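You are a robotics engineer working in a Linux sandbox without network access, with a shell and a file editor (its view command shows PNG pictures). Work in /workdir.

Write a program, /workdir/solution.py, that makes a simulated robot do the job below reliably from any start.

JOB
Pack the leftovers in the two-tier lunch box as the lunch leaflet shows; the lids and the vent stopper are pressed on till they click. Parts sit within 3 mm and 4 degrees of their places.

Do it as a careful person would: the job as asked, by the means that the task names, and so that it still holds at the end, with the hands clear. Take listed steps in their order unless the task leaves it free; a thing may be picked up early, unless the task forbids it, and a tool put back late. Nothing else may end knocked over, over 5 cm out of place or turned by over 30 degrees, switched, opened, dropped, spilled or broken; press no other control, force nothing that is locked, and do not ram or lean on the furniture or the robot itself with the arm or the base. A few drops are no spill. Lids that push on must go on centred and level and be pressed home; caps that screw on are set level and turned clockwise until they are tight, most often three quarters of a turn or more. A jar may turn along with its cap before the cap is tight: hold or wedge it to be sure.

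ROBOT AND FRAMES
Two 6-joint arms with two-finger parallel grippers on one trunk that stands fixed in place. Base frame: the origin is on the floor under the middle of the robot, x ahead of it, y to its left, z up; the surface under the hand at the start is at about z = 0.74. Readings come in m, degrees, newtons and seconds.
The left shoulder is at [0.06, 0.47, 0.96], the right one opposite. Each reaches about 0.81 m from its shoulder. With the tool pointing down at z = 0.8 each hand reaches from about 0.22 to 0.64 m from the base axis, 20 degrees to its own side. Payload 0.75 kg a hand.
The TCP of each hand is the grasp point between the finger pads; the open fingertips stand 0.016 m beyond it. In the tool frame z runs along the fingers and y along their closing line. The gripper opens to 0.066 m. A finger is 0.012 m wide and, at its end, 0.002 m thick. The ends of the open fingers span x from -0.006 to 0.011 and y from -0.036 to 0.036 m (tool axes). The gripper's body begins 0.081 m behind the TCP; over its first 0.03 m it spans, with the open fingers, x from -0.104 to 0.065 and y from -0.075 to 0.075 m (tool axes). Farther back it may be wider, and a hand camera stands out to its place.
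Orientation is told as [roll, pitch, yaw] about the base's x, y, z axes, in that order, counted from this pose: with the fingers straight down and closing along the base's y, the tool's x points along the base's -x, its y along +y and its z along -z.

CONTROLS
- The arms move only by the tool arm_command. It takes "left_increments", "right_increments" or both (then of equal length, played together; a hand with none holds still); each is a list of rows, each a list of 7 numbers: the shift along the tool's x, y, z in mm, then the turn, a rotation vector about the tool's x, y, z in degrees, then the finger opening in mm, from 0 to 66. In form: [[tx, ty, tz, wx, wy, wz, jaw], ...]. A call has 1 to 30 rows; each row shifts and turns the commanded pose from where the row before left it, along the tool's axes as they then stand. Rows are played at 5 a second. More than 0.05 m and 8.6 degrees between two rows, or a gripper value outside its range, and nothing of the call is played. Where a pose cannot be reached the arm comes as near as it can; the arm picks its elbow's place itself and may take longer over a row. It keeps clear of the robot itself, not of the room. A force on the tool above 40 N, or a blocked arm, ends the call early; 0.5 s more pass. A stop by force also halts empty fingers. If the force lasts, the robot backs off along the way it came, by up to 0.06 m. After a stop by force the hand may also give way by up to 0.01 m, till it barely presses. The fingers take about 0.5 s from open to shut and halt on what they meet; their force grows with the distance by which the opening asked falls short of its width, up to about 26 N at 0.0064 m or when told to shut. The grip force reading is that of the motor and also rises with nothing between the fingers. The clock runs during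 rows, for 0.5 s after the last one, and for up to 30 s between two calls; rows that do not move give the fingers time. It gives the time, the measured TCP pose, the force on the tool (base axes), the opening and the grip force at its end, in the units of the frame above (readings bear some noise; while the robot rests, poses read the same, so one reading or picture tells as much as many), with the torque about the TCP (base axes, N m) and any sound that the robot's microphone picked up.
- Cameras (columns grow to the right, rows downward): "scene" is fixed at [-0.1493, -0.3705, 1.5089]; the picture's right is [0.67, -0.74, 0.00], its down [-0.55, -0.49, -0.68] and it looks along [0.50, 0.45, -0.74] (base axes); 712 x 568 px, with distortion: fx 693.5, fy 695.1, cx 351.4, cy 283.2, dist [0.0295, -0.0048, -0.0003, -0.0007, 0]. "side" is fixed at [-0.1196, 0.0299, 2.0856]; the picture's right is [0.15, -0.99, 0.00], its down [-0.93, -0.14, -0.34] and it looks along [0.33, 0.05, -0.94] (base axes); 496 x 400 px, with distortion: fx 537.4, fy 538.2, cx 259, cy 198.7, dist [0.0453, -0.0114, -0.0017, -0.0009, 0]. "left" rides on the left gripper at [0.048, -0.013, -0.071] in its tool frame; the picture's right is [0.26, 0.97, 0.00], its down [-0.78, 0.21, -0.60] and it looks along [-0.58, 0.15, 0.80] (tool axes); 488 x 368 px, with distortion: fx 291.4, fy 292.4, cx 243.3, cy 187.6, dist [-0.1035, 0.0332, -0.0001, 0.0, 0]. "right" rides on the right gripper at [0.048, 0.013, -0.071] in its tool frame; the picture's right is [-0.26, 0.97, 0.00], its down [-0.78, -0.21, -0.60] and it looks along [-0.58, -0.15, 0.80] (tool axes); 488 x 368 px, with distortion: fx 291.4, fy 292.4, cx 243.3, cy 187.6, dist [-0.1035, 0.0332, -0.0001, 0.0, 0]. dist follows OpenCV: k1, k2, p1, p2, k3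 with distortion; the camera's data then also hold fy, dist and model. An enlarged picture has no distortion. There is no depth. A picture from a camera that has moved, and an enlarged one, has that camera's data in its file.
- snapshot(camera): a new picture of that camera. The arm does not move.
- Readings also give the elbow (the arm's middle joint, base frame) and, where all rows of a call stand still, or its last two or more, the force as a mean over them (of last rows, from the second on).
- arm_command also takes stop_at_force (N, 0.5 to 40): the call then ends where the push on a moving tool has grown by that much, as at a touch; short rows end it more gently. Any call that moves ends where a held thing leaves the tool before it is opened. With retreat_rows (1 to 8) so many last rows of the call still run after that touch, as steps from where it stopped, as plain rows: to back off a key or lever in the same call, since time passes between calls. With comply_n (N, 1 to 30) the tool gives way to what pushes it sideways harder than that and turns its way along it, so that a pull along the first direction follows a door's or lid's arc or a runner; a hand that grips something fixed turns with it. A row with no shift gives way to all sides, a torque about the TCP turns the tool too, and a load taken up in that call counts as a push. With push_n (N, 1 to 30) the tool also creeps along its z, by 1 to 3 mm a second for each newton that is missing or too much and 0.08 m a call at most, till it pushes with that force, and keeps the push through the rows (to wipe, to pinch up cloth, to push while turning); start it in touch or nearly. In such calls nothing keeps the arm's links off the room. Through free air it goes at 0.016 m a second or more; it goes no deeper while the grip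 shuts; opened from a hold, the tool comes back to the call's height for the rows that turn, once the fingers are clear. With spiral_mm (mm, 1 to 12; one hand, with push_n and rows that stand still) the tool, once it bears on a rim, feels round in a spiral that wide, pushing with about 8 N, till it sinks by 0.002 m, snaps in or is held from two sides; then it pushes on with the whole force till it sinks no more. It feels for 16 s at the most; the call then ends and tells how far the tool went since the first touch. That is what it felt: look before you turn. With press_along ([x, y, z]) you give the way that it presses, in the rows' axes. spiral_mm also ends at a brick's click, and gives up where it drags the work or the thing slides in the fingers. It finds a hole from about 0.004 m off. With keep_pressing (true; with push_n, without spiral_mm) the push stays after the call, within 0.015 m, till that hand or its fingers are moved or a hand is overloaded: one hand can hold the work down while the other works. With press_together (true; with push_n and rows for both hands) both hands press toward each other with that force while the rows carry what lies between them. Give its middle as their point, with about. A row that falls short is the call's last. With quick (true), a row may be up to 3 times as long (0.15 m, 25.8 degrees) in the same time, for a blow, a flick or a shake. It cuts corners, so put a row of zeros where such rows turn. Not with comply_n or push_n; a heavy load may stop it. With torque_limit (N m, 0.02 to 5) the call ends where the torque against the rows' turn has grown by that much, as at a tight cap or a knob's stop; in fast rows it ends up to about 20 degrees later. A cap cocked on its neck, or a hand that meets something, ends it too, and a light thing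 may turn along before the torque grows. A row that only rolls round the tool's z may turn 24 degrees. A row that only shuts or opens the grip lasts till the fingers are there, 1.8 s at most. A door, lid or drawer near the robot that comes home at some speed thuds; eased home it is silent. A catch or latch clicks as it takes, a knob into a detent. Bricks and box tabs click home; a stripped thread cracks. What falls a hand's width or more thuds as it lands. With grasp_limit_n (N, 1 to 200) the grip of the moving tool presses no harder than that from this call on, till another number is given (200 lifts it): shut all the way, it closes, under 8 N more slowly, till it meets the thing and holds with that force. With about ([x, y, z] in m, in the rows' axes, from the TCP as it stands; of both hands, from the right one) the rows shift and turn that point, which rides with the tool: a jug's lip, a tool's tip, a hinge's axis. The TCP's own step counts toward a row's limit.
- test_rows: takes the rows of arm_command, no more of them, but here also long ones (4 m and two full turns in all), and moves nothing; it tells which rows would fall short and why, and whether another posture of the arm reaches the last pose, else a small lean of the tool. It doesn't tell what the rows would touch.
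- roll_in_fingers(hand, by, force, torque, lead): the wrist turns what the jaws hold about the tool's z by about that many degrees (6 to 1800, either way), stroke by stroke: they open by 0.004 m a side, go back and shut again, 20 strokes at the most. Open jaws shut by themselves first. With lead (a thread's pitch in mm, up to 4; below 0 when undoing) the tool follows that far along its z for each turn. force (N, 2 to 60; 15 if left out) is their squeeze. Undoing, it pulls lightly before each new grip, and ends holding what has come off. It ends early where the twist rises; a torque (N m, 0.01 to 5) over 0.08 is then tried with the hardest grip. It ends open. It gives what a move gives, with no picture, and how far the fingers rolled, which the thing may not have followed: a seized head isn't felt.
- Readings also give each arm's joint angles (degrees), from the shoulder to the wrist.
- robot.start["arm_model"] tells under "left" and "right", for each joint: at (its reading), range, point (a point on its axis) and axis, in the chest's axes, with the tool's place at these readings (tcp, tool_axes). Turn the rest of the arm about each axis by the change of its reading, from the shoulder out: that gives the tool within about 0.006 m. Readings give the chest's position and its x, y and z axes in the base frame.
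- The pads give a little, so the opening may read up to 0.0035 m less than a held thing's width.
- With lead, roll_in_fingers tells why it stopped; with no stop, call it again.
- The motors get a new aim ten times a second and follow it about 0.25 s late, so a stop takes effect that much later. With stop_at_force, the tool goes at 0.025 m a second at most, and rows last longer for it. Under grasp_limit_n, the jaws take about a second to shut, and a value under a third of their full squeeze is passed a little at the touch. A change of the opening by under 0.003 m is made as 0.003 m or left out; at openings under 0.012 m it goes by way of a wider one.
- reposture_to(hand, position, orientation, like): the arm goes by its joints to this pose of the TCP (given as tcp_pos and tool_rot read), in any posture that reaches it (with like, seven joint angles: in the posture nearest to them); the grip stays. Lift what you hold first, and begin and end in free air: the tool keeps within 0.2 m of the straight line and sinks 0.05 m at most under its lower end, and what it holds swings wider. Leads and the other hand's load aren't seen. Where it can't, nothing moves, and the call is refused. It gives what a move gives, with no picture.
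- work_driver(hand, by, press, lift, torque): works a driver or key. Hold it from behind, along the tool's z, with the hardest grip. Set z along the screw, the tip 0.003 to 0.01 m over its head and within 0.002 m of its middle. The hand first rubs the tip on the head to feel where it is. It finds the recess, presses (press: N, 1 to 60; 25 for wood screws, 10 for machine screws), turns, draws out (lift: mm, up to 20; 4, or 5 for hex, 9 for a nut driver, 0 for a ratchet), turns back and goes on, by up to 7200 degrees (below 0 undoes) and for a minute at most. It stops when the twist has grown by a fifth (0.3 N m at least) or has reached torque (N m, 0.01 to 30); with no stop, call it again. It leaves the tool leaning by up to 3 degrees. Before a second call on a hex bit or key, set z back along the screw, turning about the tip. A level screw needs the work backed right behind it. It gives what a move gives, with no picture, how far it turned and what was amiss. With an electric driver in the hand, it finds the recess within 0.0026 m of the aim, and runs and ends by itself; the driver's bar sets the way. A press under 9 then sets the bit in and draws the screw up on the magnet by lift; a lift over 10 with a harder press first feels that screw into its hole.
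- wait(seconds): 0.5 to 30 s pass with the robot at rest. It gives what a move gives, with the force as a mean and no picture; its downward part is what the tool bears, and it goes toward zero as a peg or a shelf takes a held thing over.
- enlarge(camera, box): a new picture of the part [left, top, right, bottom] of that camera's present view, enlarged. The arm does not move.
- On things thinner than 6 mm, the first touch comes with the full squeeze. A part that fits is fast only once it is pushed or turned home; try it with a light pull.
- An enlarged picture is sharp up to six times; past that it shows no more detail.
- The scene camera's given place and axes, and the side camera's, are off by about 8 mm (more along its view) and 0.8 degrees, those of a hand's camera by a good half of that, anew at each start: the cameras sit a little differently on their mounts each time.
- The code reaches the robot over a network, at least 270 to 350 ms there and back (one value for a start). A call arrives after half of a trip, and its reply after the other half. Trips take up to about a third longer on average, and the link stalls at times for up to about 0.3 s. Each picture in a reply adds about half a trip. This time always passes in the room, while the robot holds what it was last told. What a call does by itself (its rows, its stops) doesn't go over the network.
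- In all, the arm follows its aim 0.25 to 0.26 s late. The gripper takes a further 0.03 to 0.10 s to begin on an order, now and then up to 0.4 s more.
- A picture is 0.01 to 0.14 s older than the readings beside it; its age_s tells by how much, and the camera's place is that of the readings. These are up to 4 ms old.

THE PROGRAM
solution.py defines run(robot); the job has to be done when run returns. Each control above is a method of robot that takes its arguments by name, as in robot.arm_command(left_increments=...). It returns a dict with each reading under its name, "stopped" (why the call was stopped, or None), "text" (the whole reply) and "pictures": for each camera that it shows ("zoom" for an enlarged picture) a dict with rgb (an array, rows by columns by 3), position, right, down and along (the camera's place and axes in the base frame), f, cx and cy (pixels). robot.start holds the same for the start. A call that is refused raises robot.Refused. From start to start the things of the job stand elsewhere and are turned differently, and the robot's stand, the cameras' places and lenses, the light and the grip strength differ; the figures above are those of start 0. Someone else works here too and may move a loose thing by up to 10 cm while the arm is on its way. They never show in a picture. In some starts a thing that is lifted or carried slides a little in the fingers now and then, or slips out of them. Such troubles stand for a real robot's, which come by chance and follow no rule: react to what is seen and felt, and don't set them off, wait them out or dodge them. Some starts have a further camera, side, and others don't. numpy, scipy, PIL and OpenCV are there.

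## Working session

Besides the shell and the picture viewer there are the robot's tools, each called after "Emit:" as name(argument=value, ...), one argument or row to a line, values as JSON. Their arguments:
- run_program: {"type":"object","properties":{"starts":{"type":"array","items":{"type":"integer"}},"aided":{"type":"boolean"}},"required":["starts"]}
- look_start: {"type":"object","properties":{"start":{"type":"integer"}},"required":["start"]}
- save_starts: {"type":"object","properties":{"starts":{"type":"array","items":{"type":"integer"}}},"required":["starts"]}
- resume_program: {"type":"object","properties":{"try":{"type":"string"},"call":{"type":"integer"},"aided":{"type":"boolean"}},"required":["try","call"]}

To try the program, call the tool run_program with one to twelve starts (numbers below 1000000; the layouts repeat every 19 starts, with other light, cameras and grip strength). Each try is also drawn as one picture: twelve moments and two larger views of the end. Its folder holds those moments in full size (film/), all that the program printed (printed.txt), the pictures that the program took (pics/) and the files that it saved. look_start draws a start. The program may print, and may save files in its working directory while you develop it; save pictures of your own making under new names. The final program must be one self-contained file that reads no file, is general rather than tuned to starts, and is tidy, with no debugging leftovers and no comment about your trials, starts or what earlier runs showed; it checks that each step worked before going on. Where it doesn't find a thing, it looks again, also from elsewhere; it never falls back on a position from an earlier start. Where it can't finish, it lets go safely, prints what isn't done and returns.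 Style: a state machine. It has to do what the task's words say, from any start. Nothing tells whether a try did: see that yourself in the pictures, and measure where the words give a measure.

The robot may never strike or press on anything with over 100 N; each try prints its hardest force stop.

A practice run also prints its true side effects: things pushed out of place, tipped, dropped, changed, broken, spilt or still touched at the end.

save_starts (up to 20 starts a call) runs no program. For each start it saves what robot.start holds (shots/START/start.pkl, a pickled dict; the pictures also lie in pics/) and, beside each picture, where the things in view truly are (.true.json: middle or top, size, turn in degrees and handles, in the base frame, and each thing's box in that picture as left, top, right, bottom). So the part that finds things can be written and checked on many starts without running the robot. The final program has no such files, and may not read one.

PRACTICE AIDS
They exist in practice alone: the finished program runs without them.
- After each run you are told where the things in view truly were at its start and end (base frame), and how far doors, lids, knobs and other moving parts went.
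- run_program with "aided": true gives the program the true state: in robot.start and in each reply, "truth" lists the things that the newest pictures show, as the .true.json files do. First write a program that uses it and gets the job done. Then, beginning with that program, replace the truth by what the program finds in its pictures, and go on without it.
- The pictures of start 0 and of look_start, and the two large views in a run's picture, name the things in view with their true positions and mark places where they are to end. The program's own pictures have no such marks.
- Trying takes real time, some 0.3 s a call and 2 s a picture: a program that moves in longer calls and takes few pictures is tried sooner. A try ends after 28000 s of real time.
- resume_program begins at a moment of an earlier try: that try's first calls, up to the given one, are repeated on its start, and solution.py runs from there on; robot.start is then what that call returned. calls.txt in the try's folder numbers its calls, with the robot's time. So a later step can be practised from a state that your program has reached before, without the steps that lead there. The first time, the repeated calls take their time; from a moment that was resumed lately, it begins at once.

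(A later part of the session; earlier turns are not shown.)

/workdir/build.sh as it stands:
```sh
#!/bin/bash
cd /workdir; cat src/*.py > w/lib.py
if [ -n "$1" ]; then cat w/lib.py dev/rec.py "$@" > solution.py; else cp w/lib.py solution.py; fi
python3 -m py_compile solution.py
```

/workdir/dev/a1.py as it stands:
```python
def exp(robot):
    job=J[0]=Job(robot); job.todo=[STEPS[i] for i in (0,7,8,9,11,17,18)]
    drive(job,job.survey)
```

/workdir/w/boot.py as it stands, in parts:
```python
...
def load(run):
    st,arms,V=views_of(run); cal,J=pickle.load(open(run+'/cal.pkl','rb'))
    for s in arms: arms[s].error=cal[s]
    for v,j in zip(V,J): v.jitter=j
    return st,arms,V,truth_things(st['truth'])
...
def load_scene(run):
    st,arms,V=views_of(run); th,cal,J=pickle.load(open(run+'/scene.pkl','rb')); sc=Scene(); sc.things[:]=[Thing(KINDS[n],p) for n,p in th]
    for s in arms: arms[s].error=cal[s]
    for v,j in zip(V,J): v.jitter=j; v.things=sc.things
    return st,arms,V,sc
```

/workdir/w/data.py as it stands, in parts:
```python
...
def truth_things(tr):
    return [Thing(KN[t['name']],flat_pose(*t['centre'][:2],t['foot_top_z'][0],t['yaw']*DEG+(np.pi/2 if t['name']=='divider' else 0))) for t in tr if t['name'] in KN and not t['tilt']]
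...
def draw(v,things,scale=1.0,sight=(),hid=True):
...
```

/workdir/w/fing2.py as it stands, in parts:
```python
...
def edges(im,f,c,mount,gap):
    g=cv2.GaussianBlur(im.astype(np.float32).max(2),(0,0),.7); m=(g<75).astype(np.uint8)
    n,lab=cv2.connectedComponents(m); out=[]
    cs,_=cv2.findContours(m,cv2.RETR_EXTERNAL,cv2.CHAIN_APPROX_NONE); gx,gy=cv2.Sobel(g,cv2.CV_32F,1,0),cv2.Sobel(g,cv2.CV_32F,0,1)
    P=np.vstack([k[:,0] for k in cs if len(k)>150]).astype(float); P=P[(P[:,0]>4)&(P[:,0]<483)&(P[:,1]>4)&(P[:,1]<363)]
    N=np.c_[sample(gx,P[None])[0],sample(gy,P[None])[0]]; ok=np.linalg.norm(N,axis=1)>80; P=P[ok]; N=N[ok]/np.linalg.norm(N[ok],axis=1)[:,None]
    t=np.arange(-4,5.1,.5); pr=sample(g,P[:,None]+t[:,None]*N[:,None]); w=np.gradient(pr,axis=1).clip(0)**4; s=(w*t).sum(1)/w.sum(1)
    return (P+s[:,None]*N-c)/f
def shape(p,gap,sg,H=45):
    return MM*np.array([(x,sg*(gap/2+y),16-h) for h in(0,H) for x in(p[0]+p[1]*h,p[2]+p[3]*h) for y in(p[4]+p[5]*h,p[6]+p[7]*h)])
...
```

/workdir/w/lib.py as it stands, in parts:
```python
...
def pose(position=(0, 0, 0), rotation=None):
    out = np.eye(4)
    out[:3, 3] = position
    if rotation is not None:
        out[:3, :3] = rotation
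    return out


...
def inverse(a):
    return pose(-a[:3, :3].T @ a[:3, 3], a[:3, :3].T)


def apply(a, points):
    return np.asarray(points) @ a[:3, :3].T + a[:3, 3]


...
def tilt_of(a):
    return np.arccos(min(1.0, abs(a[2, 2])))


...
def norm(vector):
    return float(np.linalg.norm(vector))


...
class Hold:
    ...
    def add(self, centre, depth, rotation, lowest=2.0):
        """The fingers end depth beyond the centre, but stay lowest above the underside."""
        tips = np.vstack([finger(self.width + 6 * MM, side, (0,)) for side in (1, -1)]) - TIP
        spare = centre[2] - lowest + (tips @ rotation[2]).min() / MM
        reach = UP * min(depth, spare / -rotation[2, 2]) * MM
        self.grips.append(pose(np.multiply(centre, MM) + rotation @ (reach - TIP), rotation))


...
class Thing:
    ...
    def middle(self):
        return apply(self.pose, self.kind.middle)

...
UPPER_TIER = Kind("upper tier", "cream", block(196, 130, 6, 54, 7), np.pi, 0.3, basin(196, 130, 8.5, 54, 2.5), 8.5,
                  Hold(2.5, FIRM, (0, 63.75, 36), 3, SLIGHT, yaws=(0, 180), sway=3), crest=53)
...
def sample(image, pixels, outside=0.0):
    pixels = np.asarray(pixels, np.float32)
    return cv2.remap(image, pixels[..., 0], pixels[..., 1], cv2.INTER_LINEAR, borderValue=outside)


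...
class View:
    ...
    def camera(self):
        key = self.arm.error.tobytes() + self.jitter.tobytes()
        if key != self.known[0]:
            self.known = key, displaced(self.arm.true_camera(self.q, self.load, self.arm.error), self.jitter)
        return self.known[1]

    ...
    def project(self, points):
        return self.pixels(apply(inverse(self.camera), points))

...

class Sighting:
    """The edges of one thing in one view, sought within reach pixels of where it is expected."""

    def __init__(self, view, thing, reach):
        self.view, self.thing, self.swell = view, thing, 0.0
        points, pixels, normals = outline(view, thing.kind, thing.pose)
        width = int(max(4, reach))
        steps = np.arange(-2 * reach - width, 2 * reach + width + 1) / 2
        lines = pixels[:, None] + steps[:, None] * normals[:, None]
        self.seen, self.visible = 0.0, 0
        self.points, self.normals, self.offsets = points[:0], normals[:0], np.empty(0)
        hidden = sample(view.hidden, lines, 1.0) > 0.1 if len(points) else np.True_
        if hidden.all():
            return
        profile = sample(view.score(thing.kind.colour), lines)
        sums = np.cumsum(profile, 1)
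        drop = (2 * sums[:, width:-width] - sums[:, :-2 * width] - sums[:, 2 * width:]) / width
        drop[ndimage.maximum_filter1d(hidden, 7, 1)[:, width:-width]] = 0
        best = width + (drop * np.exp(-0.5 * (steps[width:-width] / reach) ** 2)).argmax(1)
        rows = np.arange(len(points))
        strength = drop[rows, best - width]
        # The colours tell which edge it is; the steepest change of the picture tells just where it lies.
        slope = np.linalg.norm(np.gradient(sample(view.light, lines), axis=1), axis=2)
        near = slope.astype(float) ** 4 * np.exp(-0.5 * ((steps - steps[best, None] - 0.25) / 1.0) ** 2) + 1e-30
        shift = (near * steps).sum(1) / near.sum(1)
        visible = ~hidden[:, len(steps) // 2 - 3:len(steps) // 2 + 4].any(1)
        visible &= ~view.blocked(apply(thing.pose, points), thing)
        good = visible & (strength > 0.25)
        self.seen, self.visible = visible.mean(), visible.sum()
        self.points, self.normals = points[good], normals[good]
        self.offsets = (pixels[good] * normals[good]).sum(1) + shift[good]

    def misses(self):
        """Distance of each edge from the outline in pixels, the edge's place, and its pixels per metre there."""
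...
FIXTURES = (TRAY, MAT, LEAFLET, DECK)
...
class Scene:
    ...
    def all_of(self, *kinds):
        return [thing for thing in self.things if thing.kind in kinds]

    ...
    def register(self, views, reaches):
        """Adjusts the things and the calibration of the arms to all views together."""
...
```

View /tmp/m.png

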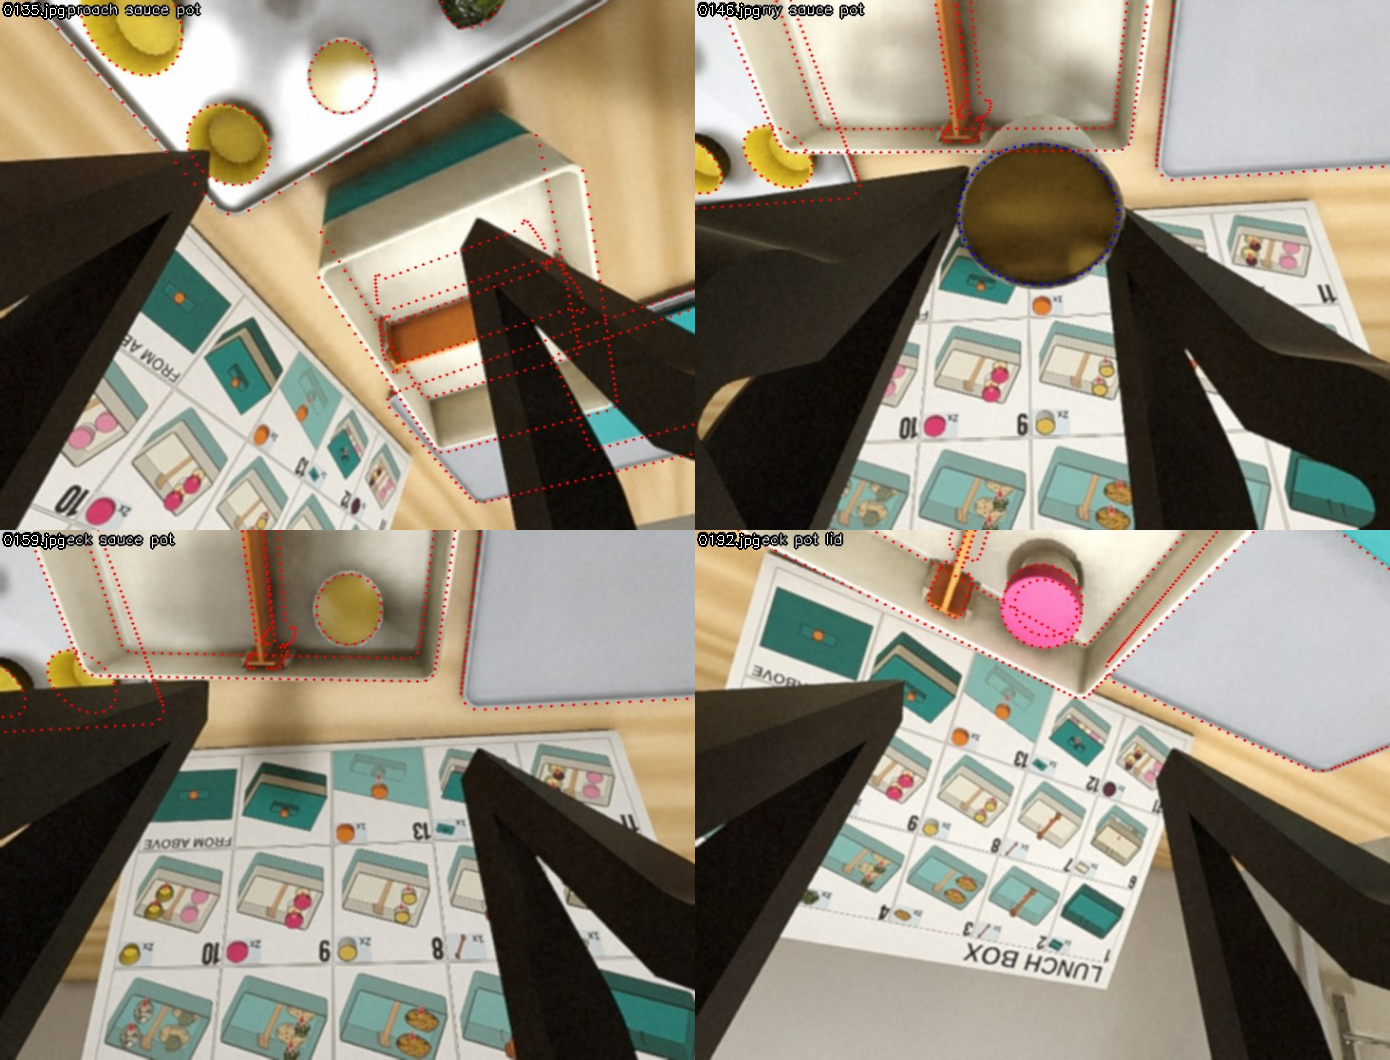

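```bash
cd /workdir && cat w/data.py; python3 - <<'E'
import pickle,numpy as np,cv2
st,log=pickle.load(open('runs/017_start7/log.pkl','rb'))
seen=set()
for t in st['truth']:
    if t['name'] not in seen: seen.add(t['name']); print({k:v for k,v in t.items() if k!='box'})
for i in (92,126,158,191):
    print(i+1,[(t['name'][:9],t['centre'],t['yaw']) for t in log[i][2]['truth'] if 'tier' in t['name'] or t['name'] in('divider','sauce pot')])
im=cv2.imread('runs/017_start7/ov/0159.jpg'); im2=cv2.imread('runs/017_start7/ov/0095.jpg')
cv2.imwrite('/tmp/m.png',np.vstack([cv2.resize(x[:230,:560],None,fx=2.4,fy=2.4,interpolation=cv2.INTER_CUBIC) for x in (im,im2)]))
E
ls runs/017_start7/pics | sed -n '1,4p;100,104p'
```

```text
import sys,pickle,json,glob,os; sys.path.insert(0,'/workdir/w')
from lib import *
from plot import *
np.set_printoptions(precision=2,suppress=True,linewidth=220)
class R:
    def test_rows(s,**k): return {"text":"ok"}
def pictures(run):
    """start, arms, list of (side, picture dict, reply, kwargs, call index)"""
    st,log=pickle.load(open(run+'/log.pkl','rb')); r=R(); r.start=st; arms={s:Arm(r,s) for s in('left','right')}
    files=[f for f in sorted(glob.glob(run+'/pics/*.png'),key=lambda f:int(os.path.basename(f).split('_')[0])) if not os.path.basename(f).startswith('000')]; out=[]; last=st; n=0
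    for i,(name,k,rep,p) in enumerate(log):
        if 'left_tcp_pos' in rep: last=rep
        if p:
            f=files[n]; n+=1; j=json.load(open(f[:-3]+'json')); j['rgb']=cv2.imread(f)[:,:,::-1].copy(); j['file']=f; j['truth']=rep.get('truth'); out.append((k['camera'],j,last,k,i))
    return st,arms,out
KN={'lower lunch box tier':LOWER_TIER,'upper lunch box tier':UPPER_TIER,'divider':DIVIDER,'leftover chicken piece':CHICKEN,'leftover spinach clump':SPINACH,'rice ball':RICE,'sauce pot':POT,'fluted cup':CUP,'small plum':PLUM}
def truth_things(tr):
    return [Thing(KN[t['name']],flat_pose(*t['centre'][:2],t['foot_top_z'][0],t['yaw']*DEG+(np.pi/2 if t['name']=='divider' else 0))) for t in tr if t['name'] in KN and not t['tilt']]
def views_of(run,full=True,mount=True):
    st,arms,P=pictures(run); V=[]
    for s,a in arms.items():
        pp=[p for p in P if p[0]==s and (not full or p[3].get('box')==[0,0,488,368])]
        if pp: a.balance=white_balance([p[1] for p in pp[:8]])
        if pp and mount: a.take(pp[5][2]); a.fs=calibrate_mount(a,[p[1] for p in pp[:6]])
        for _,j,rep,k,i in pp: a.take(rep); v=View(a,j); v.hide_fingers(); v.file=j['file']; v.truth=j['truth']; v.index=i; V.append(v)
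    return st,arms,V
def draw(v,things,scale=1.0,sight=(),hid=True):
    im=(v.rgb[:,:,::-1]**.8*255).astype(np.uint8).copy()
    if hid: im[v.hidden>0]//=2; im[v.hidden>0,0]+=50
    im=cv2.resize(im,None,fx=scale,fy=scale,interpolation=cv2.INTER_CUBIC)
    for t in things:
        for p in outline(v,t.kind,t.pose)[1]:
            if abs(p).max()<2000: cv2.circle(im,tuple(int(round(x)) for x in ((p+.5)*scale-.5)*8),int(8*.9),(0,0,255),-1,cv2.LINE_AA,3)
    for s in sight:
        if s.view is v and len(s.points):
            px=v.project(apply(s.thing.pose,s.points)); e=px+s.normals*(s.offsets-(px*s.normals).sum(1))[:,None]
            for p in e: cv2.circle(im,tuple(int(round(x)) for x in ((p+.5)*scale-.5)*8),int(8*.7),(255,0,0),-1,cv2.LINE_AA,3)
    return im
{'name': 'lower lunch box tier', 'centre': [0.43, 0.223, 0.767], 'size': [0.196, 0.13, 0.054], 'yaw': -94.0, 'tilt': 0, 'foot_top_z': [0.74, 0.794]}
{'name': 'upper lunch box tier', 'centre': [0.476, 0.47, 0.771], 'size': [0.196, 0.13, 0.054], 'yaw': -90.0, 'tilt': 0, 'foot_top_z': [0.744, 0.798]}
{'name': 'divider', 'centre': [0.32, 0.613, 0.762], 'size': [0.02, 0.123, 0.036], 'yaw': -90.0, 'tilt': 0, 'foot_top_z': [0.744, 0.78]}
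{'name': 'leftover chicken piece', 'centre': [0.283, 0.045, 0.755], 'size': [0.07, 0.04, 0.022], 'yaw': -95.0, 'tilt': 0, 'foot_top_z': [0.744, 0.766]}
{'name': 'leftover spinach clump', 'centre': [0.356, 0.062, 0.752], 'size': [0.033, 0.033, 0.016], 'yaw': -90.0, 'tilt': 0, 'foot_top_z': [0.744, 0.76]}
{'name': 'rice ball', 'centre': [0.356, -0.072, 0.76], 'size': [0.042, 0.042, 0.032], 'yaw': -90.0, 'tilt': 0, 'foot_top_z': [0.744, 0.776]}
{'name': 'sauce pot', 'centre': [0.434, 0.062, 0.757], 'size': [0.038, 0.038, 0.026], 'yaw': -90.0, 'tilt': 0, 'foot_top_z': [0.744, 0.77]}
{'name': 'fluted cup', 'centre': [0.513, 0.06, 0.755], 'size': [0.049, 0.047, 0.023], 'yaw': -90.0, 'tilt': 0, 'foot_top_z': [0.744, 0.767]}
{'name': 'small plum', 'centre': [0.513, -0.084, 0.759], 'size': [0.031, 0.031, 0.03], 'yaw': -90.0, 'tilt': 0, 'foot_top_z': [0.744, 0.774]}
93 [('lower lun', [0.428, 0.222, 0.767], -94.0), ('upper lun', [0.428, 0.223, 0.815], 86.0), ('divider', [0.32, 0.613, 0.762], -90.0), ('sauce pot', [0.434, 0.062, 0.757], -90.0), ('divider', [0.428, 0.223, 0.762], -93.0), ('sauce pot', [0.434, -0.006, 0.757], -90.0)]
127 [('lower lun', [0.428, 0.222, 0.767], -94.0), ('upper lun', [0.428, 0.222, 0.815], 86.0), ('divider', [0.428, 0.221, 0.816], -94.0), ('sauce pot', [0.434, 0.062, 0.757], -90.0), ('divider', [0.428, 0.222, 0.762], -94.0), ('sauce pot', [0.434, -0.006, 0.757], -90.0)]
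159 [('lower lun', [0.428, 0.222, 0.767], -94.0), ('upper lun', [0.428, 0.222, 0.815], 86.0), ('divider', [0.428, 0.221, 0.816], -94.0), ('sauce pot', [0.464, 0.267, 0.811], -153.0), ('divider', [0.428, 0.222, 0.762], -94.0), ('sauce pot', [0.434, -0.006, 0.757], -90.0)]
192 [('lower lun', [0.428, 0.222, 0.767], -94.0), ('upper lun', [0.428, 0.222, 0.815], 86.0), ('divider', [0.428, 0.221, 0.816], -94.0), ('sauce pot', [0.465, 0.267, 0.811], -153.0), ('divider', [0.428, 0.222, 0.762], -94.0), ('sauce pot', [0.434, -0.006, 0.757], -90.0)]
000_left.json
000_left.png
000_right.json
000_right.png
189_zoom.png
191_zoom.json
191_zoom.png
193_zoom.json
193_zoom.png
```

View /tmp/m.png

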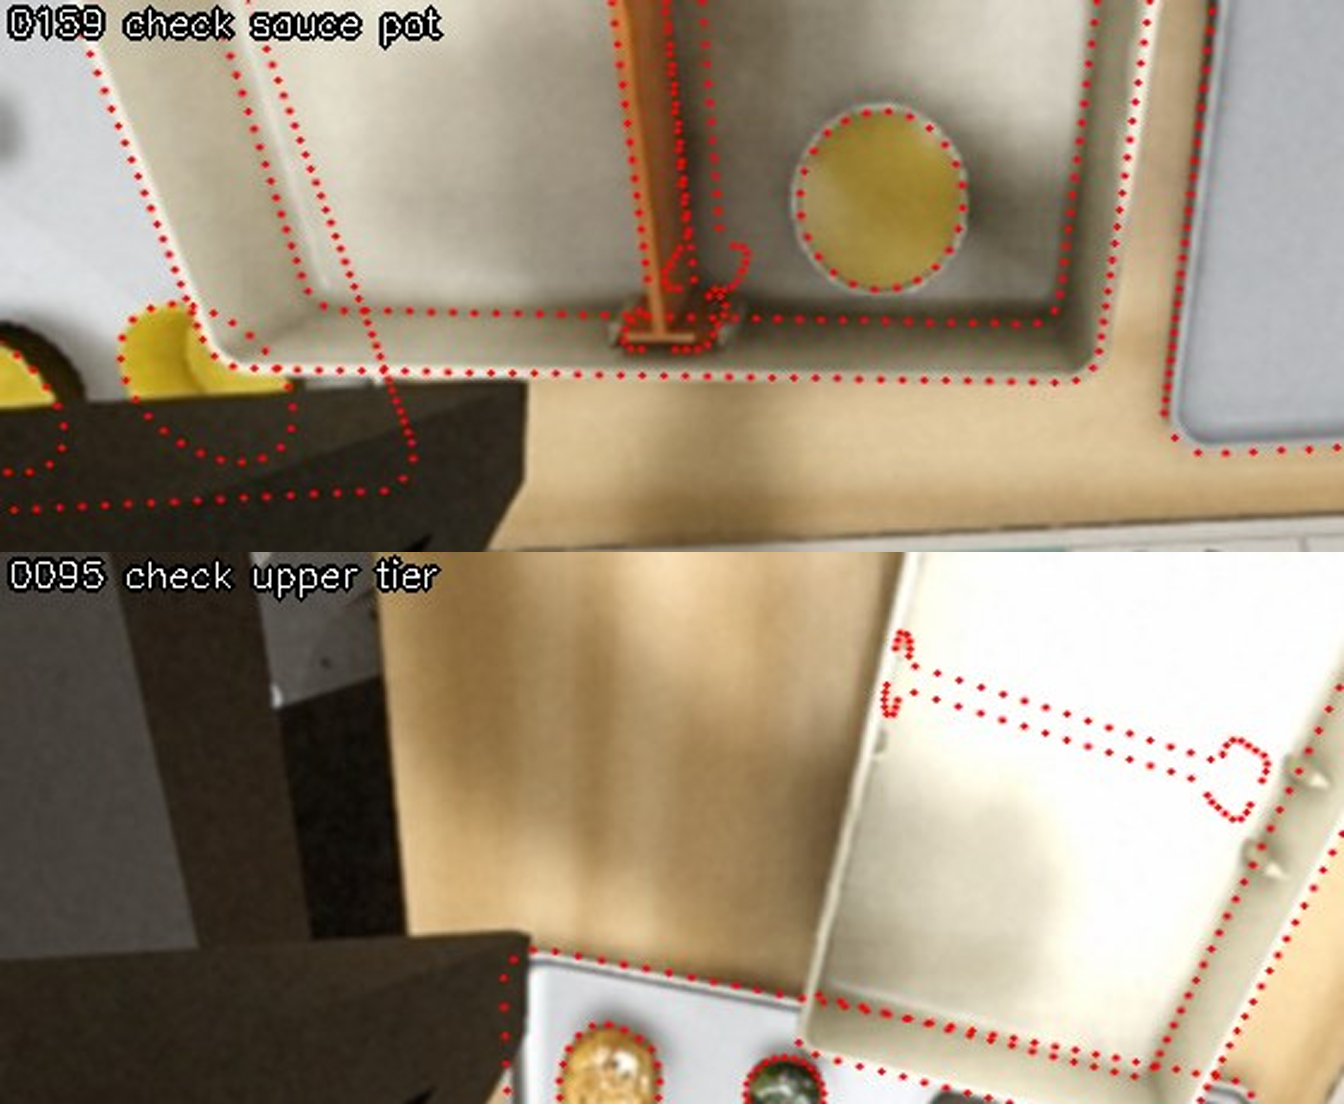

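```bash
cd /workdir && cat w/t15.py w/par.sh; nproc; free -g | head -2; ls runs/014_start0/pics/*.json | head -3; python3 - <<'E'
import json,glob,cv2
for f in sorted(glob.glob('runs/014_start0/pics/*zoom.json'))[-6:]:
    j=json.load(open(f)); print(f,{k:j[k] for k in j if k in('f','cx','cy','age_s')},cv2.imread(f[:-4]+'png').shape)
E
```

```text
from boot import *
import time
for run in sys.argv[1:]:
    t0=time.time()
    st,arms,V=views_of(run); rough_calibration(V); sc=Scene(); T=truth_things(st['truth'])
    for v in V: v.things=sc.things
    t1=time.time()
    sc.take_stock(V,DISTINCT,0.4); sc.register(V,(12,8,4)); t2=time.time()
    sc.take_stock(V,INVENTORY); t3=time.time(); sc.register(V,(5,3,3))
    print(run,'%.0f %.0f %.0f %.0f'%(t1-t0,t2-t1,t3-t2,time.time()-t3),'lack',[k.name for k in sc.lacking()])
    P=[(t,min([u for u in T if u.kind is t.kind],key=lambda u:norm((t.pose-u.pose)[:2,3]))) for t in sc.things if any(u.kind is t.kind for u in T)]
    P=[p for p in P if norm((p[0].pose-p[1].pose)[:2,3])<.03]
    a=np.array([p[0].pose[:2,3]@(1,1j) for p in P]); b=np.array([p[1].pose[:2,3]@(1,1j) for p in P])
    k=np.polyfit(a,b,1); res=np.abs(np.polyval(k,a)-b)*1e3
    print('   z',*['%s%.1f'%(t.kind.name[:3],t.pose[2,3]*1e3-740) for t in sc.things[1:]]); print('   scale %.4f rot %.2f max abs %.1f  res'%(abs(k[0]),np.angle(k[0])/DEG,np.abs(a-b).max()*1e3),' '.join('%s%.1f'%(p[0].kind.name[:3],r) for p,r in zip(P,res) if r>1),len(P),
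      '| q',' '.join('%s%.2f%s'%(t.kind.name[:3],q,'L'*int(tilt_of(t.pose)>1)) for t in sc.things[1:] for q in [fit(t,V,leeway(.01),(3,))[0]] if q<.75 or tilt_of(t.pose)>1))
    pickle.dump(([(t.kind.name,t.pose) for t in sc.things],{s:a.error for s,a in arms.items()},[v.jitter for v in V]),open(run+'/scene.pkl','wb'))
#!/bin/bash
# par.sh script args... : runs script on the args split over two processes
export OMP_NUM_THREADS=1 OPENBLAS_NUM_THREADS=1; s=$1; shift; A=("$@"); n=$(( (${#A[@]}+1)/2 ))
python3 $s ${A[@]:0:$n} > w/o1 2>&1 & python3 $s ${A[@]:$n} > w/o2 2>&1; wait; cat w/o1 w/o2
2
               total        used        free      shared  buff/cache   available
Mem:               3           0           3           0           0           3
runs/014_start0/pics/000_left.json
runs/014_start0/pics/000_right.json
runs/014_start0/pics/000_scene.json
runs/014_start0/pics/151_zoom.json {'f': 1342.2, 'cx': 233.5, 'cy': 314.1, 'age_s': 0.042} (372, 488, 3)
runs/014_start0/pics/153_zoom.json {'f': 1299.1, 'cx': 199.8, 'cy': 395.8, 'age_s': 0.046} (372, 488, 3)
runs/014_start0/pics/155_zoom.json {'f': 1307.5, 'cx': 204.3, 'cy': 397.2, 'age_s': 0.04} (372, 488, 3)
runs/014_start0/pics/158_zoom.json {'f': 268.6, 'cx': 243.2, 'cy': 187.9, 'age_s': 0.041} (372, 488, 3)
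runs/014_start0/pics/160_zoom.json {'f': 268.6, 'cx': 243.2, 'cy': 187.9, 'age_s': 0.034} (372, 488, 3)
runs/014_start0/pics/162_zoom.json {'f': 268.6, 'cx': 243.2, 'cy': 187.9, 'age_s': 0.039} (372, 488, 3)
```

```bash
cd /workdir
python3 - <<'E'
import re
s=open('src/40_vision.py').read()
old="""        slope = np.linalg.norm(np.gradient(sample(view.light, lines), axis=1), axis=2)
"""
new="""        slope = steepness(sample(view.light, lines), best)
"""
s=s.replace(old,new)
s=s.replace('''class Sighting:
''','''PLAIN_SHARE = 0.15


def steepness(light, edges):
    """How fast lines of colour samples change across their edges; mere shading of the inner colour counts little."""
    rows = np.arange(len(light))[:, None]
    inner, outer = (light[rows, np.clip(edges[:, None] + span, 0, light.shape[1] - 1)].mean(1)
                    for span in (np.arange(-6, -1), np.arange(3, 8)))
    other = outer - inner * ((outer * inner).sum(1) / ((inner ** 2).sum(1) + 1e-9))[:, None]
    other /= np.linalg.norm(other, axis=1)[:, None] + 1e-9
    change = np.gradient(light, axis=1)
    return np.maximum((change * other[:, None]).sum(2), 0) + PLAIN_SHARE * np.linalg.norm(change, axis=2)


class Sighting:
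''')
open('src/40_vision.py','w').write(s)
E
./build.sh dev/j.py dev/a1.py
cat > w/t21.py <<'E'
from boot import *
import lib,collections
runs=sorted(glob.glob('/workdir/runs/013_*'))[:6]
for share in map(float,sys.argv[1:]):
    lib.PLAIN_SHARE=share; M=collections.defaultdict(list); E=collections.defaultdict(list)
    for run in runs:
        st,arms,V,sc=load_scene(run); sc.register(V,(4,3,3)); T=truth_things(st['truth'])
        for t in sc.things:
            if t.kind in FIXTURES: continue
            for v in V:
                s=Sighting(v,t,3)
                if s.seen>.25 and len(s.points)>.4*s.visible and len(s.points)>3: m,_,g=s.misses(); M[t.kind.name].append((m,np.linalg.norm(g,axis=1).mean()/1e3))
        P=[(t,min([u for u in T if u.kind is t.kind],key=lambda u:norm((t.pose-u.pose)[:2,3]))) for t in sc.things if any(u.kind is t.kind for u in T)]
        P=[p for p in P if norm((p[0].pose-p[1].pose)[:2,3])<.03]
        a=np.array([p[0].pose[:2,3]@(1,1j) for p in P]); b=np.array([p[1].pose[:2,3]@(1,1j) for p in P])
        k=np.polyfit(a,b,1); res=np.abs(np.polyval(k,a)-b)*1e3
        for p,r in zip(P,res): E[p[0].kind.name].append(r)
        E['scale'].append((abs(k[0])-1)*1e3)
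    print('share',share,'scale',np.array(E['scale']))
    for n,L in M.items():
        m=np.concatenate([x[0] for x in L]); w=np.concatenate([x[0]-np.median(x[0]) for x in L])
        print('  %-14s med %.2f  sd %.2f within %.2f  >1: %.2f  px/mm %.2f  pos rms %.2f'%(n,np.median(m),m.std(),np.abs(w).mean(),(abs(w)>1).mean(),np.mean([x[1] for x in L]),np.sqrt(np.mean(np.square(E[n]))) if E[n] else 0))
E
cd w; time ./par.sh t21.py 100 0.15 0.05 0.01
```

```text
./par.sh: line 4: w/o1: No such file or directory
./par.sh: line 4: w/o2: No such file or directory
cat: w/o1: No such file or directory
cat: w/o2: No such file or directory

real	0m0.005s
user	0m0.003s
sys	0m0.003s
```

```bash
cd /workdir; time w/par.sh w/t21.py 100 0.15 0.05 0.01
```

```text
share 100.0 scale [-0.75 -0.61  0.07 -2.04 -2.8  -1.75]
  pot lid        med 0.26  sd 0.37 within 0.18  >1: 0.01  px/mm 0.81  pos rms 0.00
  plum           med 0.03  sd 0.30 within 0.15  >1: 0.01  px/mm 0.80  pos rms 0.23
  spinach clump  med -0.61  sd 0.72 within 0.51  >1: 0.13  px/mm 0.88  pos rms 0.62
  fluted cup     med -0.19  sd 0.46 within 0.26  >1: 0.03  px/mm 0.83  pos rms 0.35
  chicken piece  med -0.08  sd 0.73 within 0.43  >1: 0.10  px/mm 0.87  pos rms 0.42
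  lid            med 0.50  sd 0.64 within 0.29  >1: 0.04  px/mm 0.82  pos rms 0.00
  lower tier     med 0.27  sd 0.50 within 0.25  >1: 0.03  px/mm 0.97  pos rms 0.52
  upper tier     med -0.15  sd 0.67 within 0.31  >1: 0.06  px/mm 0.88  pos rms 0.89
  sauce pot      med -0.47  sd 0.41 within 0.23  >1: 0.01  px/mm 0.91  pos rms 0.30
  rice ball      med -0.29  sd 1.03 within 0.66  >1: 0.20  px/mm 0.83  pos rms 0.52
  divider        med 0.70  sd 0.81 within 0.46  >1: 0.15  px/mm 0.81  pos rms 0.93
  vent stopper   med 0.33  sd 0.62 within 0.31  >1: 0.06  px/mm 0.79  pos rms 0.00
share 0.15 scale [ 0.75  0.15  1.73 -0.23  0.65 -0.47]
  pot lid        med 0.24  sd 0.29 within 0.15  >1: 0.01  px/mm 0.81  pos rms 0.00
  plum           med 0.03  sd 0.29 within 0.15  >1: 0.01  px/mm 0.80  pos rms 0.21
  spinach clump  med -0.63  sd 0.71 within 0.51  >1: 0.13  px/mm 0.88  pos rms 0.67
  fluted cup     med -0.26  sd 0.59 within 0.32  >1: 0.07  px/mm 0.83  pos rms 0.39
  chicken piece  med -0.18  sd 0.62 within 0.37  >1: 0.05  px/mm 0.87  pos rms 0.29
  lid            med -0.18  sd 0.73 within 0.26  >1: 0.05  px/mm 0.82  pos rms 0.00
  lower tier     med 0.04  sd 0.43 within 0.21  >1: 0.03  px/mm 0.97  pos rms 0.33
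  upper tier     med -0.01  sd 0.77 within 0.41  >1: 0.13  px/mm 0.88  pos rms 0.62
  sauce pot      med 0.11  sd 0.44 within 0.22  >1: 0.02  px/mm 0.91  pos rms 0.38
  rice ball      med -0.32  sd 0.96 within 0.60  >1: 0.16  px/mm 0.83  pos rms 0.49
  divider        med 0.55  sd 0.67 within 0.36  >1: 0.08  px/mm 0.81  pos rms 0.55
  vent stopper   med 0.16  sd 0.23 within 0.14  >1: 0.00  px/mm 0.77  pos rms 0.00
share 0.05 scale [ 1.35  0.72  2.45  0.59  0.84 -0.22]
  pot lid        med 0.25  sd 0.29 within 0.15  >1: 0.01  px/mm 0.81  pos rms 0.00
  plum           med 0.03  sd 0.29 within 0.15  >1: 0.01  px/mm 0.80  pos rms 0.25
  spinach clump  med -0.64  sd 0.72 within 0.51  >1: 0.13  px/mm 0.88  pos rms 0.70
  fluted cup     med -0.27  sd 0.72 within 0.40  >1: 0.10  px/mm 0.83  pos rms 0.39
  chicken piece  med -0.20  sd 0.62 within 0.37  >1: 0.05  px/mm 0.87  pos rms 0.27
  lid            med -0.25  sd 0.75 within 0.26  >1: 0.05  px/mm 0.82  pos rms 0.00
  lower tier     med 0.03  sd 0.45 within 0.23  >1: 0.03  px/mm 0.97  pos rms 0.33
  upper tier     med 0.08  sd 0.93 within 0.52  >1: 0.18  px/mm 0.88  pos rms 0.69
  sauce pot      med 0.17  sd 0.46 within 0.24  >1: 0.02  px/mm 0.91  pos rms 0.41
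  rice ball      med -0.33  sd 0.95 within 0.60  >1: 0.15  px/mm 0.83  pos rms 0.50
  divider        med 0.50  sd 0.70 within 0.36  >1: 0.08  px/mm 0.81  pos rms 0.55
  vent stopper   med 0.15  sd 0.26 within 0.15  >1: 0.01  px/mm 0.77  pos rms 0.00
share 0.01 scale [ 1.71  0.58  2.73  0.98  0.86 -0.01]
  pot lid        med 0.25  sd 0.29 within 0.15  >1: 0.01  px/mm 0.81  pos rms 0.00
  plum           med 0.03  sd 0.28 within 0.15  >1: 0.01  px/mm 0.80  pos rms 0.26
  spinach clump  med -0.65  sd 0.71 within 0.51  >1: 0.13  px/mm 0.88  pos rms 0.71
  fluted cup     med -0.27  sd 0.82 within 0.45  >1: 0.11  px/mm 0.83  pos rms 0.41
  chicken piece  med -0.20  sd 0.62 within 0.37  >1: 0.05  px/mm 0.87  pos rms 0.27
  lid            med -0.28  sd 0.74 within 0.26  >1: 0.05  px/mm 0.82  pos rms 0.00
  lower tier     med 0.03  sd 0.46 within 0.23  >1: 0.04  px/mm 0.97  pos rms 0.39
  upper tier     med 0.21  sd 1.06 within 0.56  >1: 0.18  px/mm 0.88  pos rms 0.95
  sauce pot      med 0.19  sd 0.46 within 0.24  >1: 0.02  px/mm 0.91  pos rms 0.43
  rice ball      med -0.32  sd 0.99 within 0.61  >1: 0.16  px/mm 0.83  pos rms 0.50
  divider        med 0.48  sd 0.74 within 0.39  >1: 0.09  px/mm 0.81  pos rms 0.58
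  vent stopper   med 0.14  sd 0.27 within 0.16  >1: 0.01  px/mm 0.77  pos rms 0.00
real	0m28.268s
user	0m49.833s
sys	0m0.772s
```

```bash
cd /workdir; cat > w/t22.py <<'E'
from boot import *
import lib
st,arms,V,sc=load_scene('/workdir/runs/013_start'+sys.argv[1]); sc.register(V,(4,3,3))
t=sc.all_of(UPPER_TIER)[0]; out=[]
S=sorted([Sighting(v,t,3) for v in V],key=lambda s:-len(s.points))[:4]
for s in S:
    v=s.view; im=draw(v,[t],4,[s],hid=False); c=(v.project(t.middle[None])[0]*4).astype(int); x0=int(np.clip(c[0]-350,0,im.shape[1]-700)); y0=int(np.clip(c[1]-350,0,im.shape[0]-700)); out.append(im[y0:y0+700,x0:x0+700])
cv2.imwrite('/tmp/m.png',np.vstack([np.hstack(out[:2]),np.hstack(out[2:])]))
E
python3 w/t22.py 0
```

```text
(no output)
```

View /tmp/m.png

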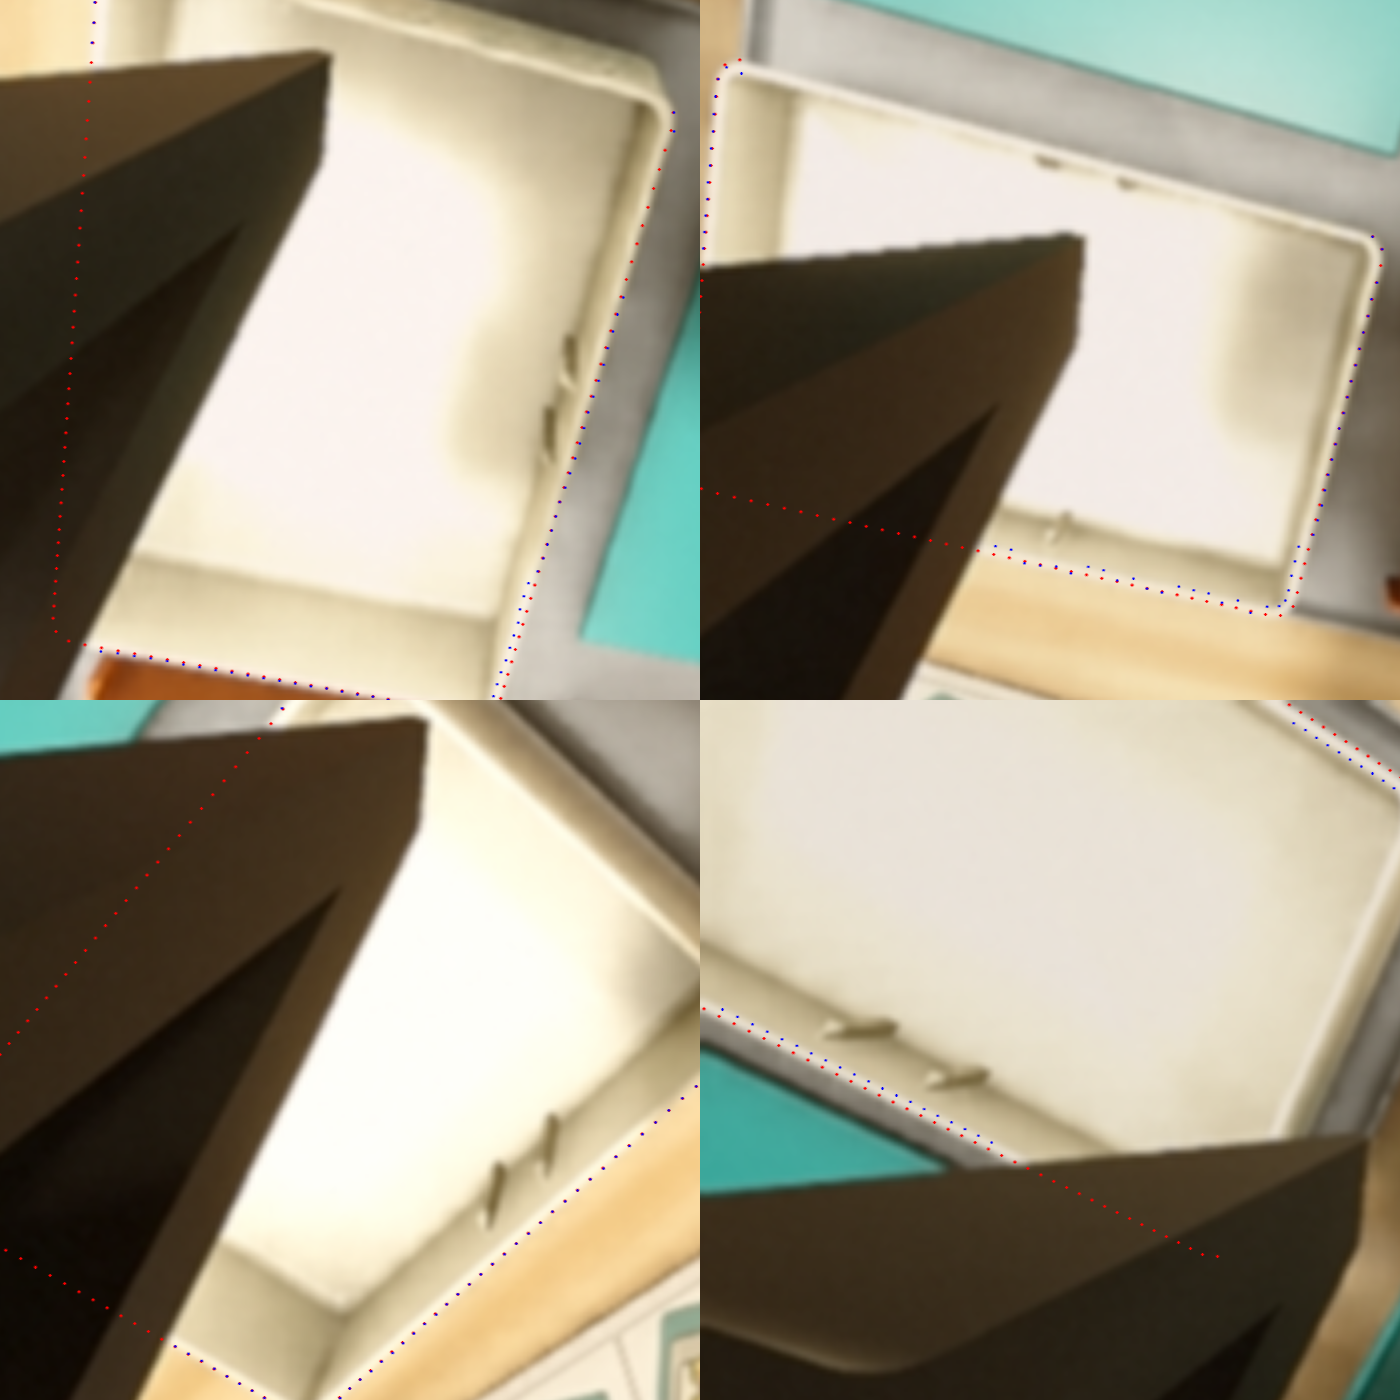

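```bash
cd /workdir; python3 - <<'E'
s=open('src/40_vision.py').read()
s=s.replace('''def steepness(light, edges):
    """How fast lines of colour samples change across their edges; mere shading of the inner colour counts little."""
''','''def steepness(light, edges, colour):
    """How fast lines of colour samples change across their edges; mere shading of the inner colour counts little."""
    change = np.gradient(light, axis=1)
    if colour == "cream":  # the lit rim is brighter than both the wall and what lies beyond
        return np.maximum(change @ np.float32(RIMW), 0)
''').replace('''    change = np.gradient(light, axis=1)
    return np.maximum((change * other''','''    return np.maximum((change * other''').replace("steepness(sample(view.light, lines), best)","steepness(sample(view.light, lines), best, thing.kind.colour)").replace("PLAIN_SHARE = 0.15","PLAIN_SHARE = 0.15\nRIMW = (0, -0.3, -1)")
open('src/40_vision.py','w').write(s)
s=open('w/t21.py').read()
s=s.replace("for share in map(float,sys.argv[1:]):","for share in sys.argv[1:]:").replace("lib.PLAIN_SHARE=share;","exec(share,lib.__dict__);")
open('w/t21.py','w').write(s)
E
./build.sh dev/j.py dev/a1.py; w/par.sh w/t21.py 'RIMW=(0,-.3,-1)' 'RIMW=(-1,-1,-1)' 'RIMW=(0,0,-1);PLAIN_SHARE=.25' 'RIMW=(.3,0,-1);PLAIN_SHARE=.4' | grep "share\|tier\|divider\|lid  \|cup\|sauce"
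```

```text
share RIMW=(0,-.3,-1) scale [ 0.7   0.25  1.85 -0.16  0.65 -0.28]
  pot lid        med 0.24  sd 0.29 within 0.15  >1: 0.01  px/mm 0.81  pos rms 0.00
  fluted cup     med -0.26  sd 0.59 within 0.33  >1: 0.07  px/mm 0.83  pos rms 0.39
  lid            med -0.18  sd 0.73 within 0.26  >1: 0.05  px/mm 0.82  pos rms 0.00
  lower tier     med 0.05  sd 0.43 within 0.21  >1: 0.03  px/mm 0.97  pos rms 0.33
  upper tier     med -0.13  sd 0.40 within 0.19  >1: 0.02  px/mm 0.88  pos rms 0.55
  sauce pot      med 0.11  sd 0.44 within 0.22  >1: 0.02  px/mm 0.91  pos rms 0.38
  divider        med 0.55  sd 0.67 within 0.36  >1: 0.08  px/mm 0.81  pos rms 0.54
share RIMW=(-1,-1,-1) scale [ 0.68  0.27  1.85 -0.15  0.65 -0.27]
  pot lid        med 0.24  sd 0.29 within 0.15  >1: 0.01  px/mm 0.81  pos rms 0.00
  fluted cup     med -0.27  sd 0.59 within 0.33  >1: 0.07  px/mm 0.83  pos rms 0.39
  lid            med -0.18  sd 0.73 within 0.26  >1: 0.04  px/mm 0.82  pos rms 0.00
  lower tier     med 0.04  sd 0.43 within 0.21  >1: 0.03  px/mm 0.97  pos rms 0.33
  upper tier     med -0.13  sd 0.49 within 0.20  >1: 0.02  px/mm 0.88  pos rms 0.55
  sauce pot      med 0.11  sd 0.44 within 0.22  >1: 0.02  px/mm 0.91  pos rms 0.38
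  divider        med 0.55  sd 0.67 within 0.36  >1: 0.08  px/mm 0.81  pos rms 0.54
share RIMW=(0,0,-1);PLAIN_SHARE=.25 scale [ 0.44 -0.21  1.62 -0.43  0.39 -0.54]
  pot lid        med 0.24  sd 0.28 within 0.15  >1: 0.01  px/mm 0.81  pos rms 0.00
  fluted cup     med -0.26  sd 0.53 within 0.29  >1: 0.05  px/mm 0.83  pos rms 0.38
  lid            med -0.05  sd 0.73 within 0.28  >1: 0.04  px/mm 0.82  pos rms 0.00
  lower tier     med 0.05  sd 0.43 within 0.20  >1: 0.03  px/mm 0.97  pos rms 0.35
  upper tier     med -0.14  sd 0.40 within 0.18  >1: 0.02  px/mm 0.88  pos rms 0.53
  sauce pot      med -0.00  sd 0.41 within 0.20  >1: 0.01  px/mm 0.91  pos rms 0.37
  divider        med 0.58  sd 0.69 within 0.37  >1: 0.09  px/mm 0.81  pos rms 0.53
share RIMW=(.3,0,-1);PLAIN_SHARE=.4 scale [ 0.16 -0.49  1.41 -0.75 -0.14 -0.62]
  pot lid        med 0.24  sd 0.28 within 0.15  >1: 0.01  px/mm 0.81  pos rms 0.00
  fluted cup     med -0.25  sd 0.49 within 0.27  >1: 0.05  px/mm 0.83  pos rms 0.38
  lid            med 0.08  sd 0.70 within 0.29  >1: 0.04  px/mm 0.82  pos rms 0.00
  lower tier     med 0.08  sd 0.43 within 0.20  >1: 0.03  px/mm 0.97  pos rms 0.37
  upper tier     med -0.16  sd 0.47 within 0.19  >1: 0.02  px/mm 0.88  pos rms 0.52
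  sauce pot      med -0.15  sd 0.39 within 0.20  >1: 0.01  px/mm 0.91  pos rms 0.35
  divider        med 0.61  sd 0.71 within 0.39  >1: 0.10  px/mm 0.81  pos rms 0.57
```

```bash
cd /workdir; sed -i 's/PLAIN_SHARE = 0.15/PLAIN_SHARE = 0.25/; /^RIMW/d; s/np.maximum(change @ np.float32(RIMW), 0)/np.maximum(-change[..., 2], 0)/' src/40_vision.py; ./build.sh dev/j.py dev/a1.py; cat > w/t22.py <<'E'
from boot import *
import lib,collections
# residuals (mm) of a kind by model point class
kind=getattr(lib,sys.argv[1]); D=collections.defaultdict(list); out=[]
for run in sorted(glob.glob('/workdir/runs/013_*'))[:7]:
    st,arms,V,sc=load_scene(run); sc.register(V,(4,3,3))
    for t in sc.all_of(kind):
        if tilt_of(t.pose)>1: continue
        for v in V:
            s=Sighting(v,t,3)
            if len(s.points)<10: continue
            m,w,g=s.misses(); cam=apply(inverse(t.pose),v.camera[:3,3])
            for p,mm,gg in zip(s.points*1e3,m,g):
                key=(int(abs(p[0])>kind.size[0]*500-4),int(round(p[2]/3)*3)); D[key].append((mm,mm/norm(gg)*1e3))
            out.append((len(s.points),s))
for k in sorted(D):
    a=np.array(D[k])
    if len(a)>30: print(k,len(a),'px %.2f +-%.2f  mm %.2f'%(np.median(a[:,0]),a[:,0].std(),np.median(a[:,1])))
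out.sort(key=lambda o:-o[0]); ims=[]
for _,s in out[:12:3]:
    v=s.view; t=s.thing; im=draw(v,[t],4,[s],hid=False); c=(v.project(t.middle[None])[0]*4).astype(int); x0=int(np.clip(c[0]-350,0,im.shape[1]-700)); y0=int(np.clip(c[1]-300,0,im.shape[0]-600)); ims.append(im[y0:y0+600,x0:x0+700])
cv2.imwrite('/tmp/m.png',np.vstack([np.hstack(ims[:2]),np.hstack(ims[2:])]))
E
python3 w/t22.py BOX_LID; python3 w/t22.py DIVIDER
```

```text
(0, 9) 696 px -0.08 +-1.08  mm -0.10
(0, 12) 1035 px -0.10 +-0.39  mm -0.13
(1, 9) 712 px -0.10 +-0.92  mm -0.13
(1, 12) 739 px -0.05 +-0.52  mm -0.05
(0, 0) 708 px 0.71 +-0.52  mm 0.91
(0, 36) 815 px 0.62 +-0.54  mm 0.73
(1, 0) 95 px 0.25 +-0.91  mm 0.38
(1, 3) 45 px 0.38 +-0.54  mm 0.52
(1, 6) 45 px 0.56 +-0.51  mm 0.70
(1, 12) 41 px 0.24 +-0.48  mm 0.32
(1, 21) 36 px 0.07 +-0.62  mm 0.09
(1, 27) 42 px 0.22 +-0.54  mm 0.31
(1, 30) 51 px 0.56 +-0.67  mm 0.63
(1, 33) 47 px 0.77 +-1.22  mm 0.71
(1, 36) 153 px 0.63 +-1.46  mm 0.66
```

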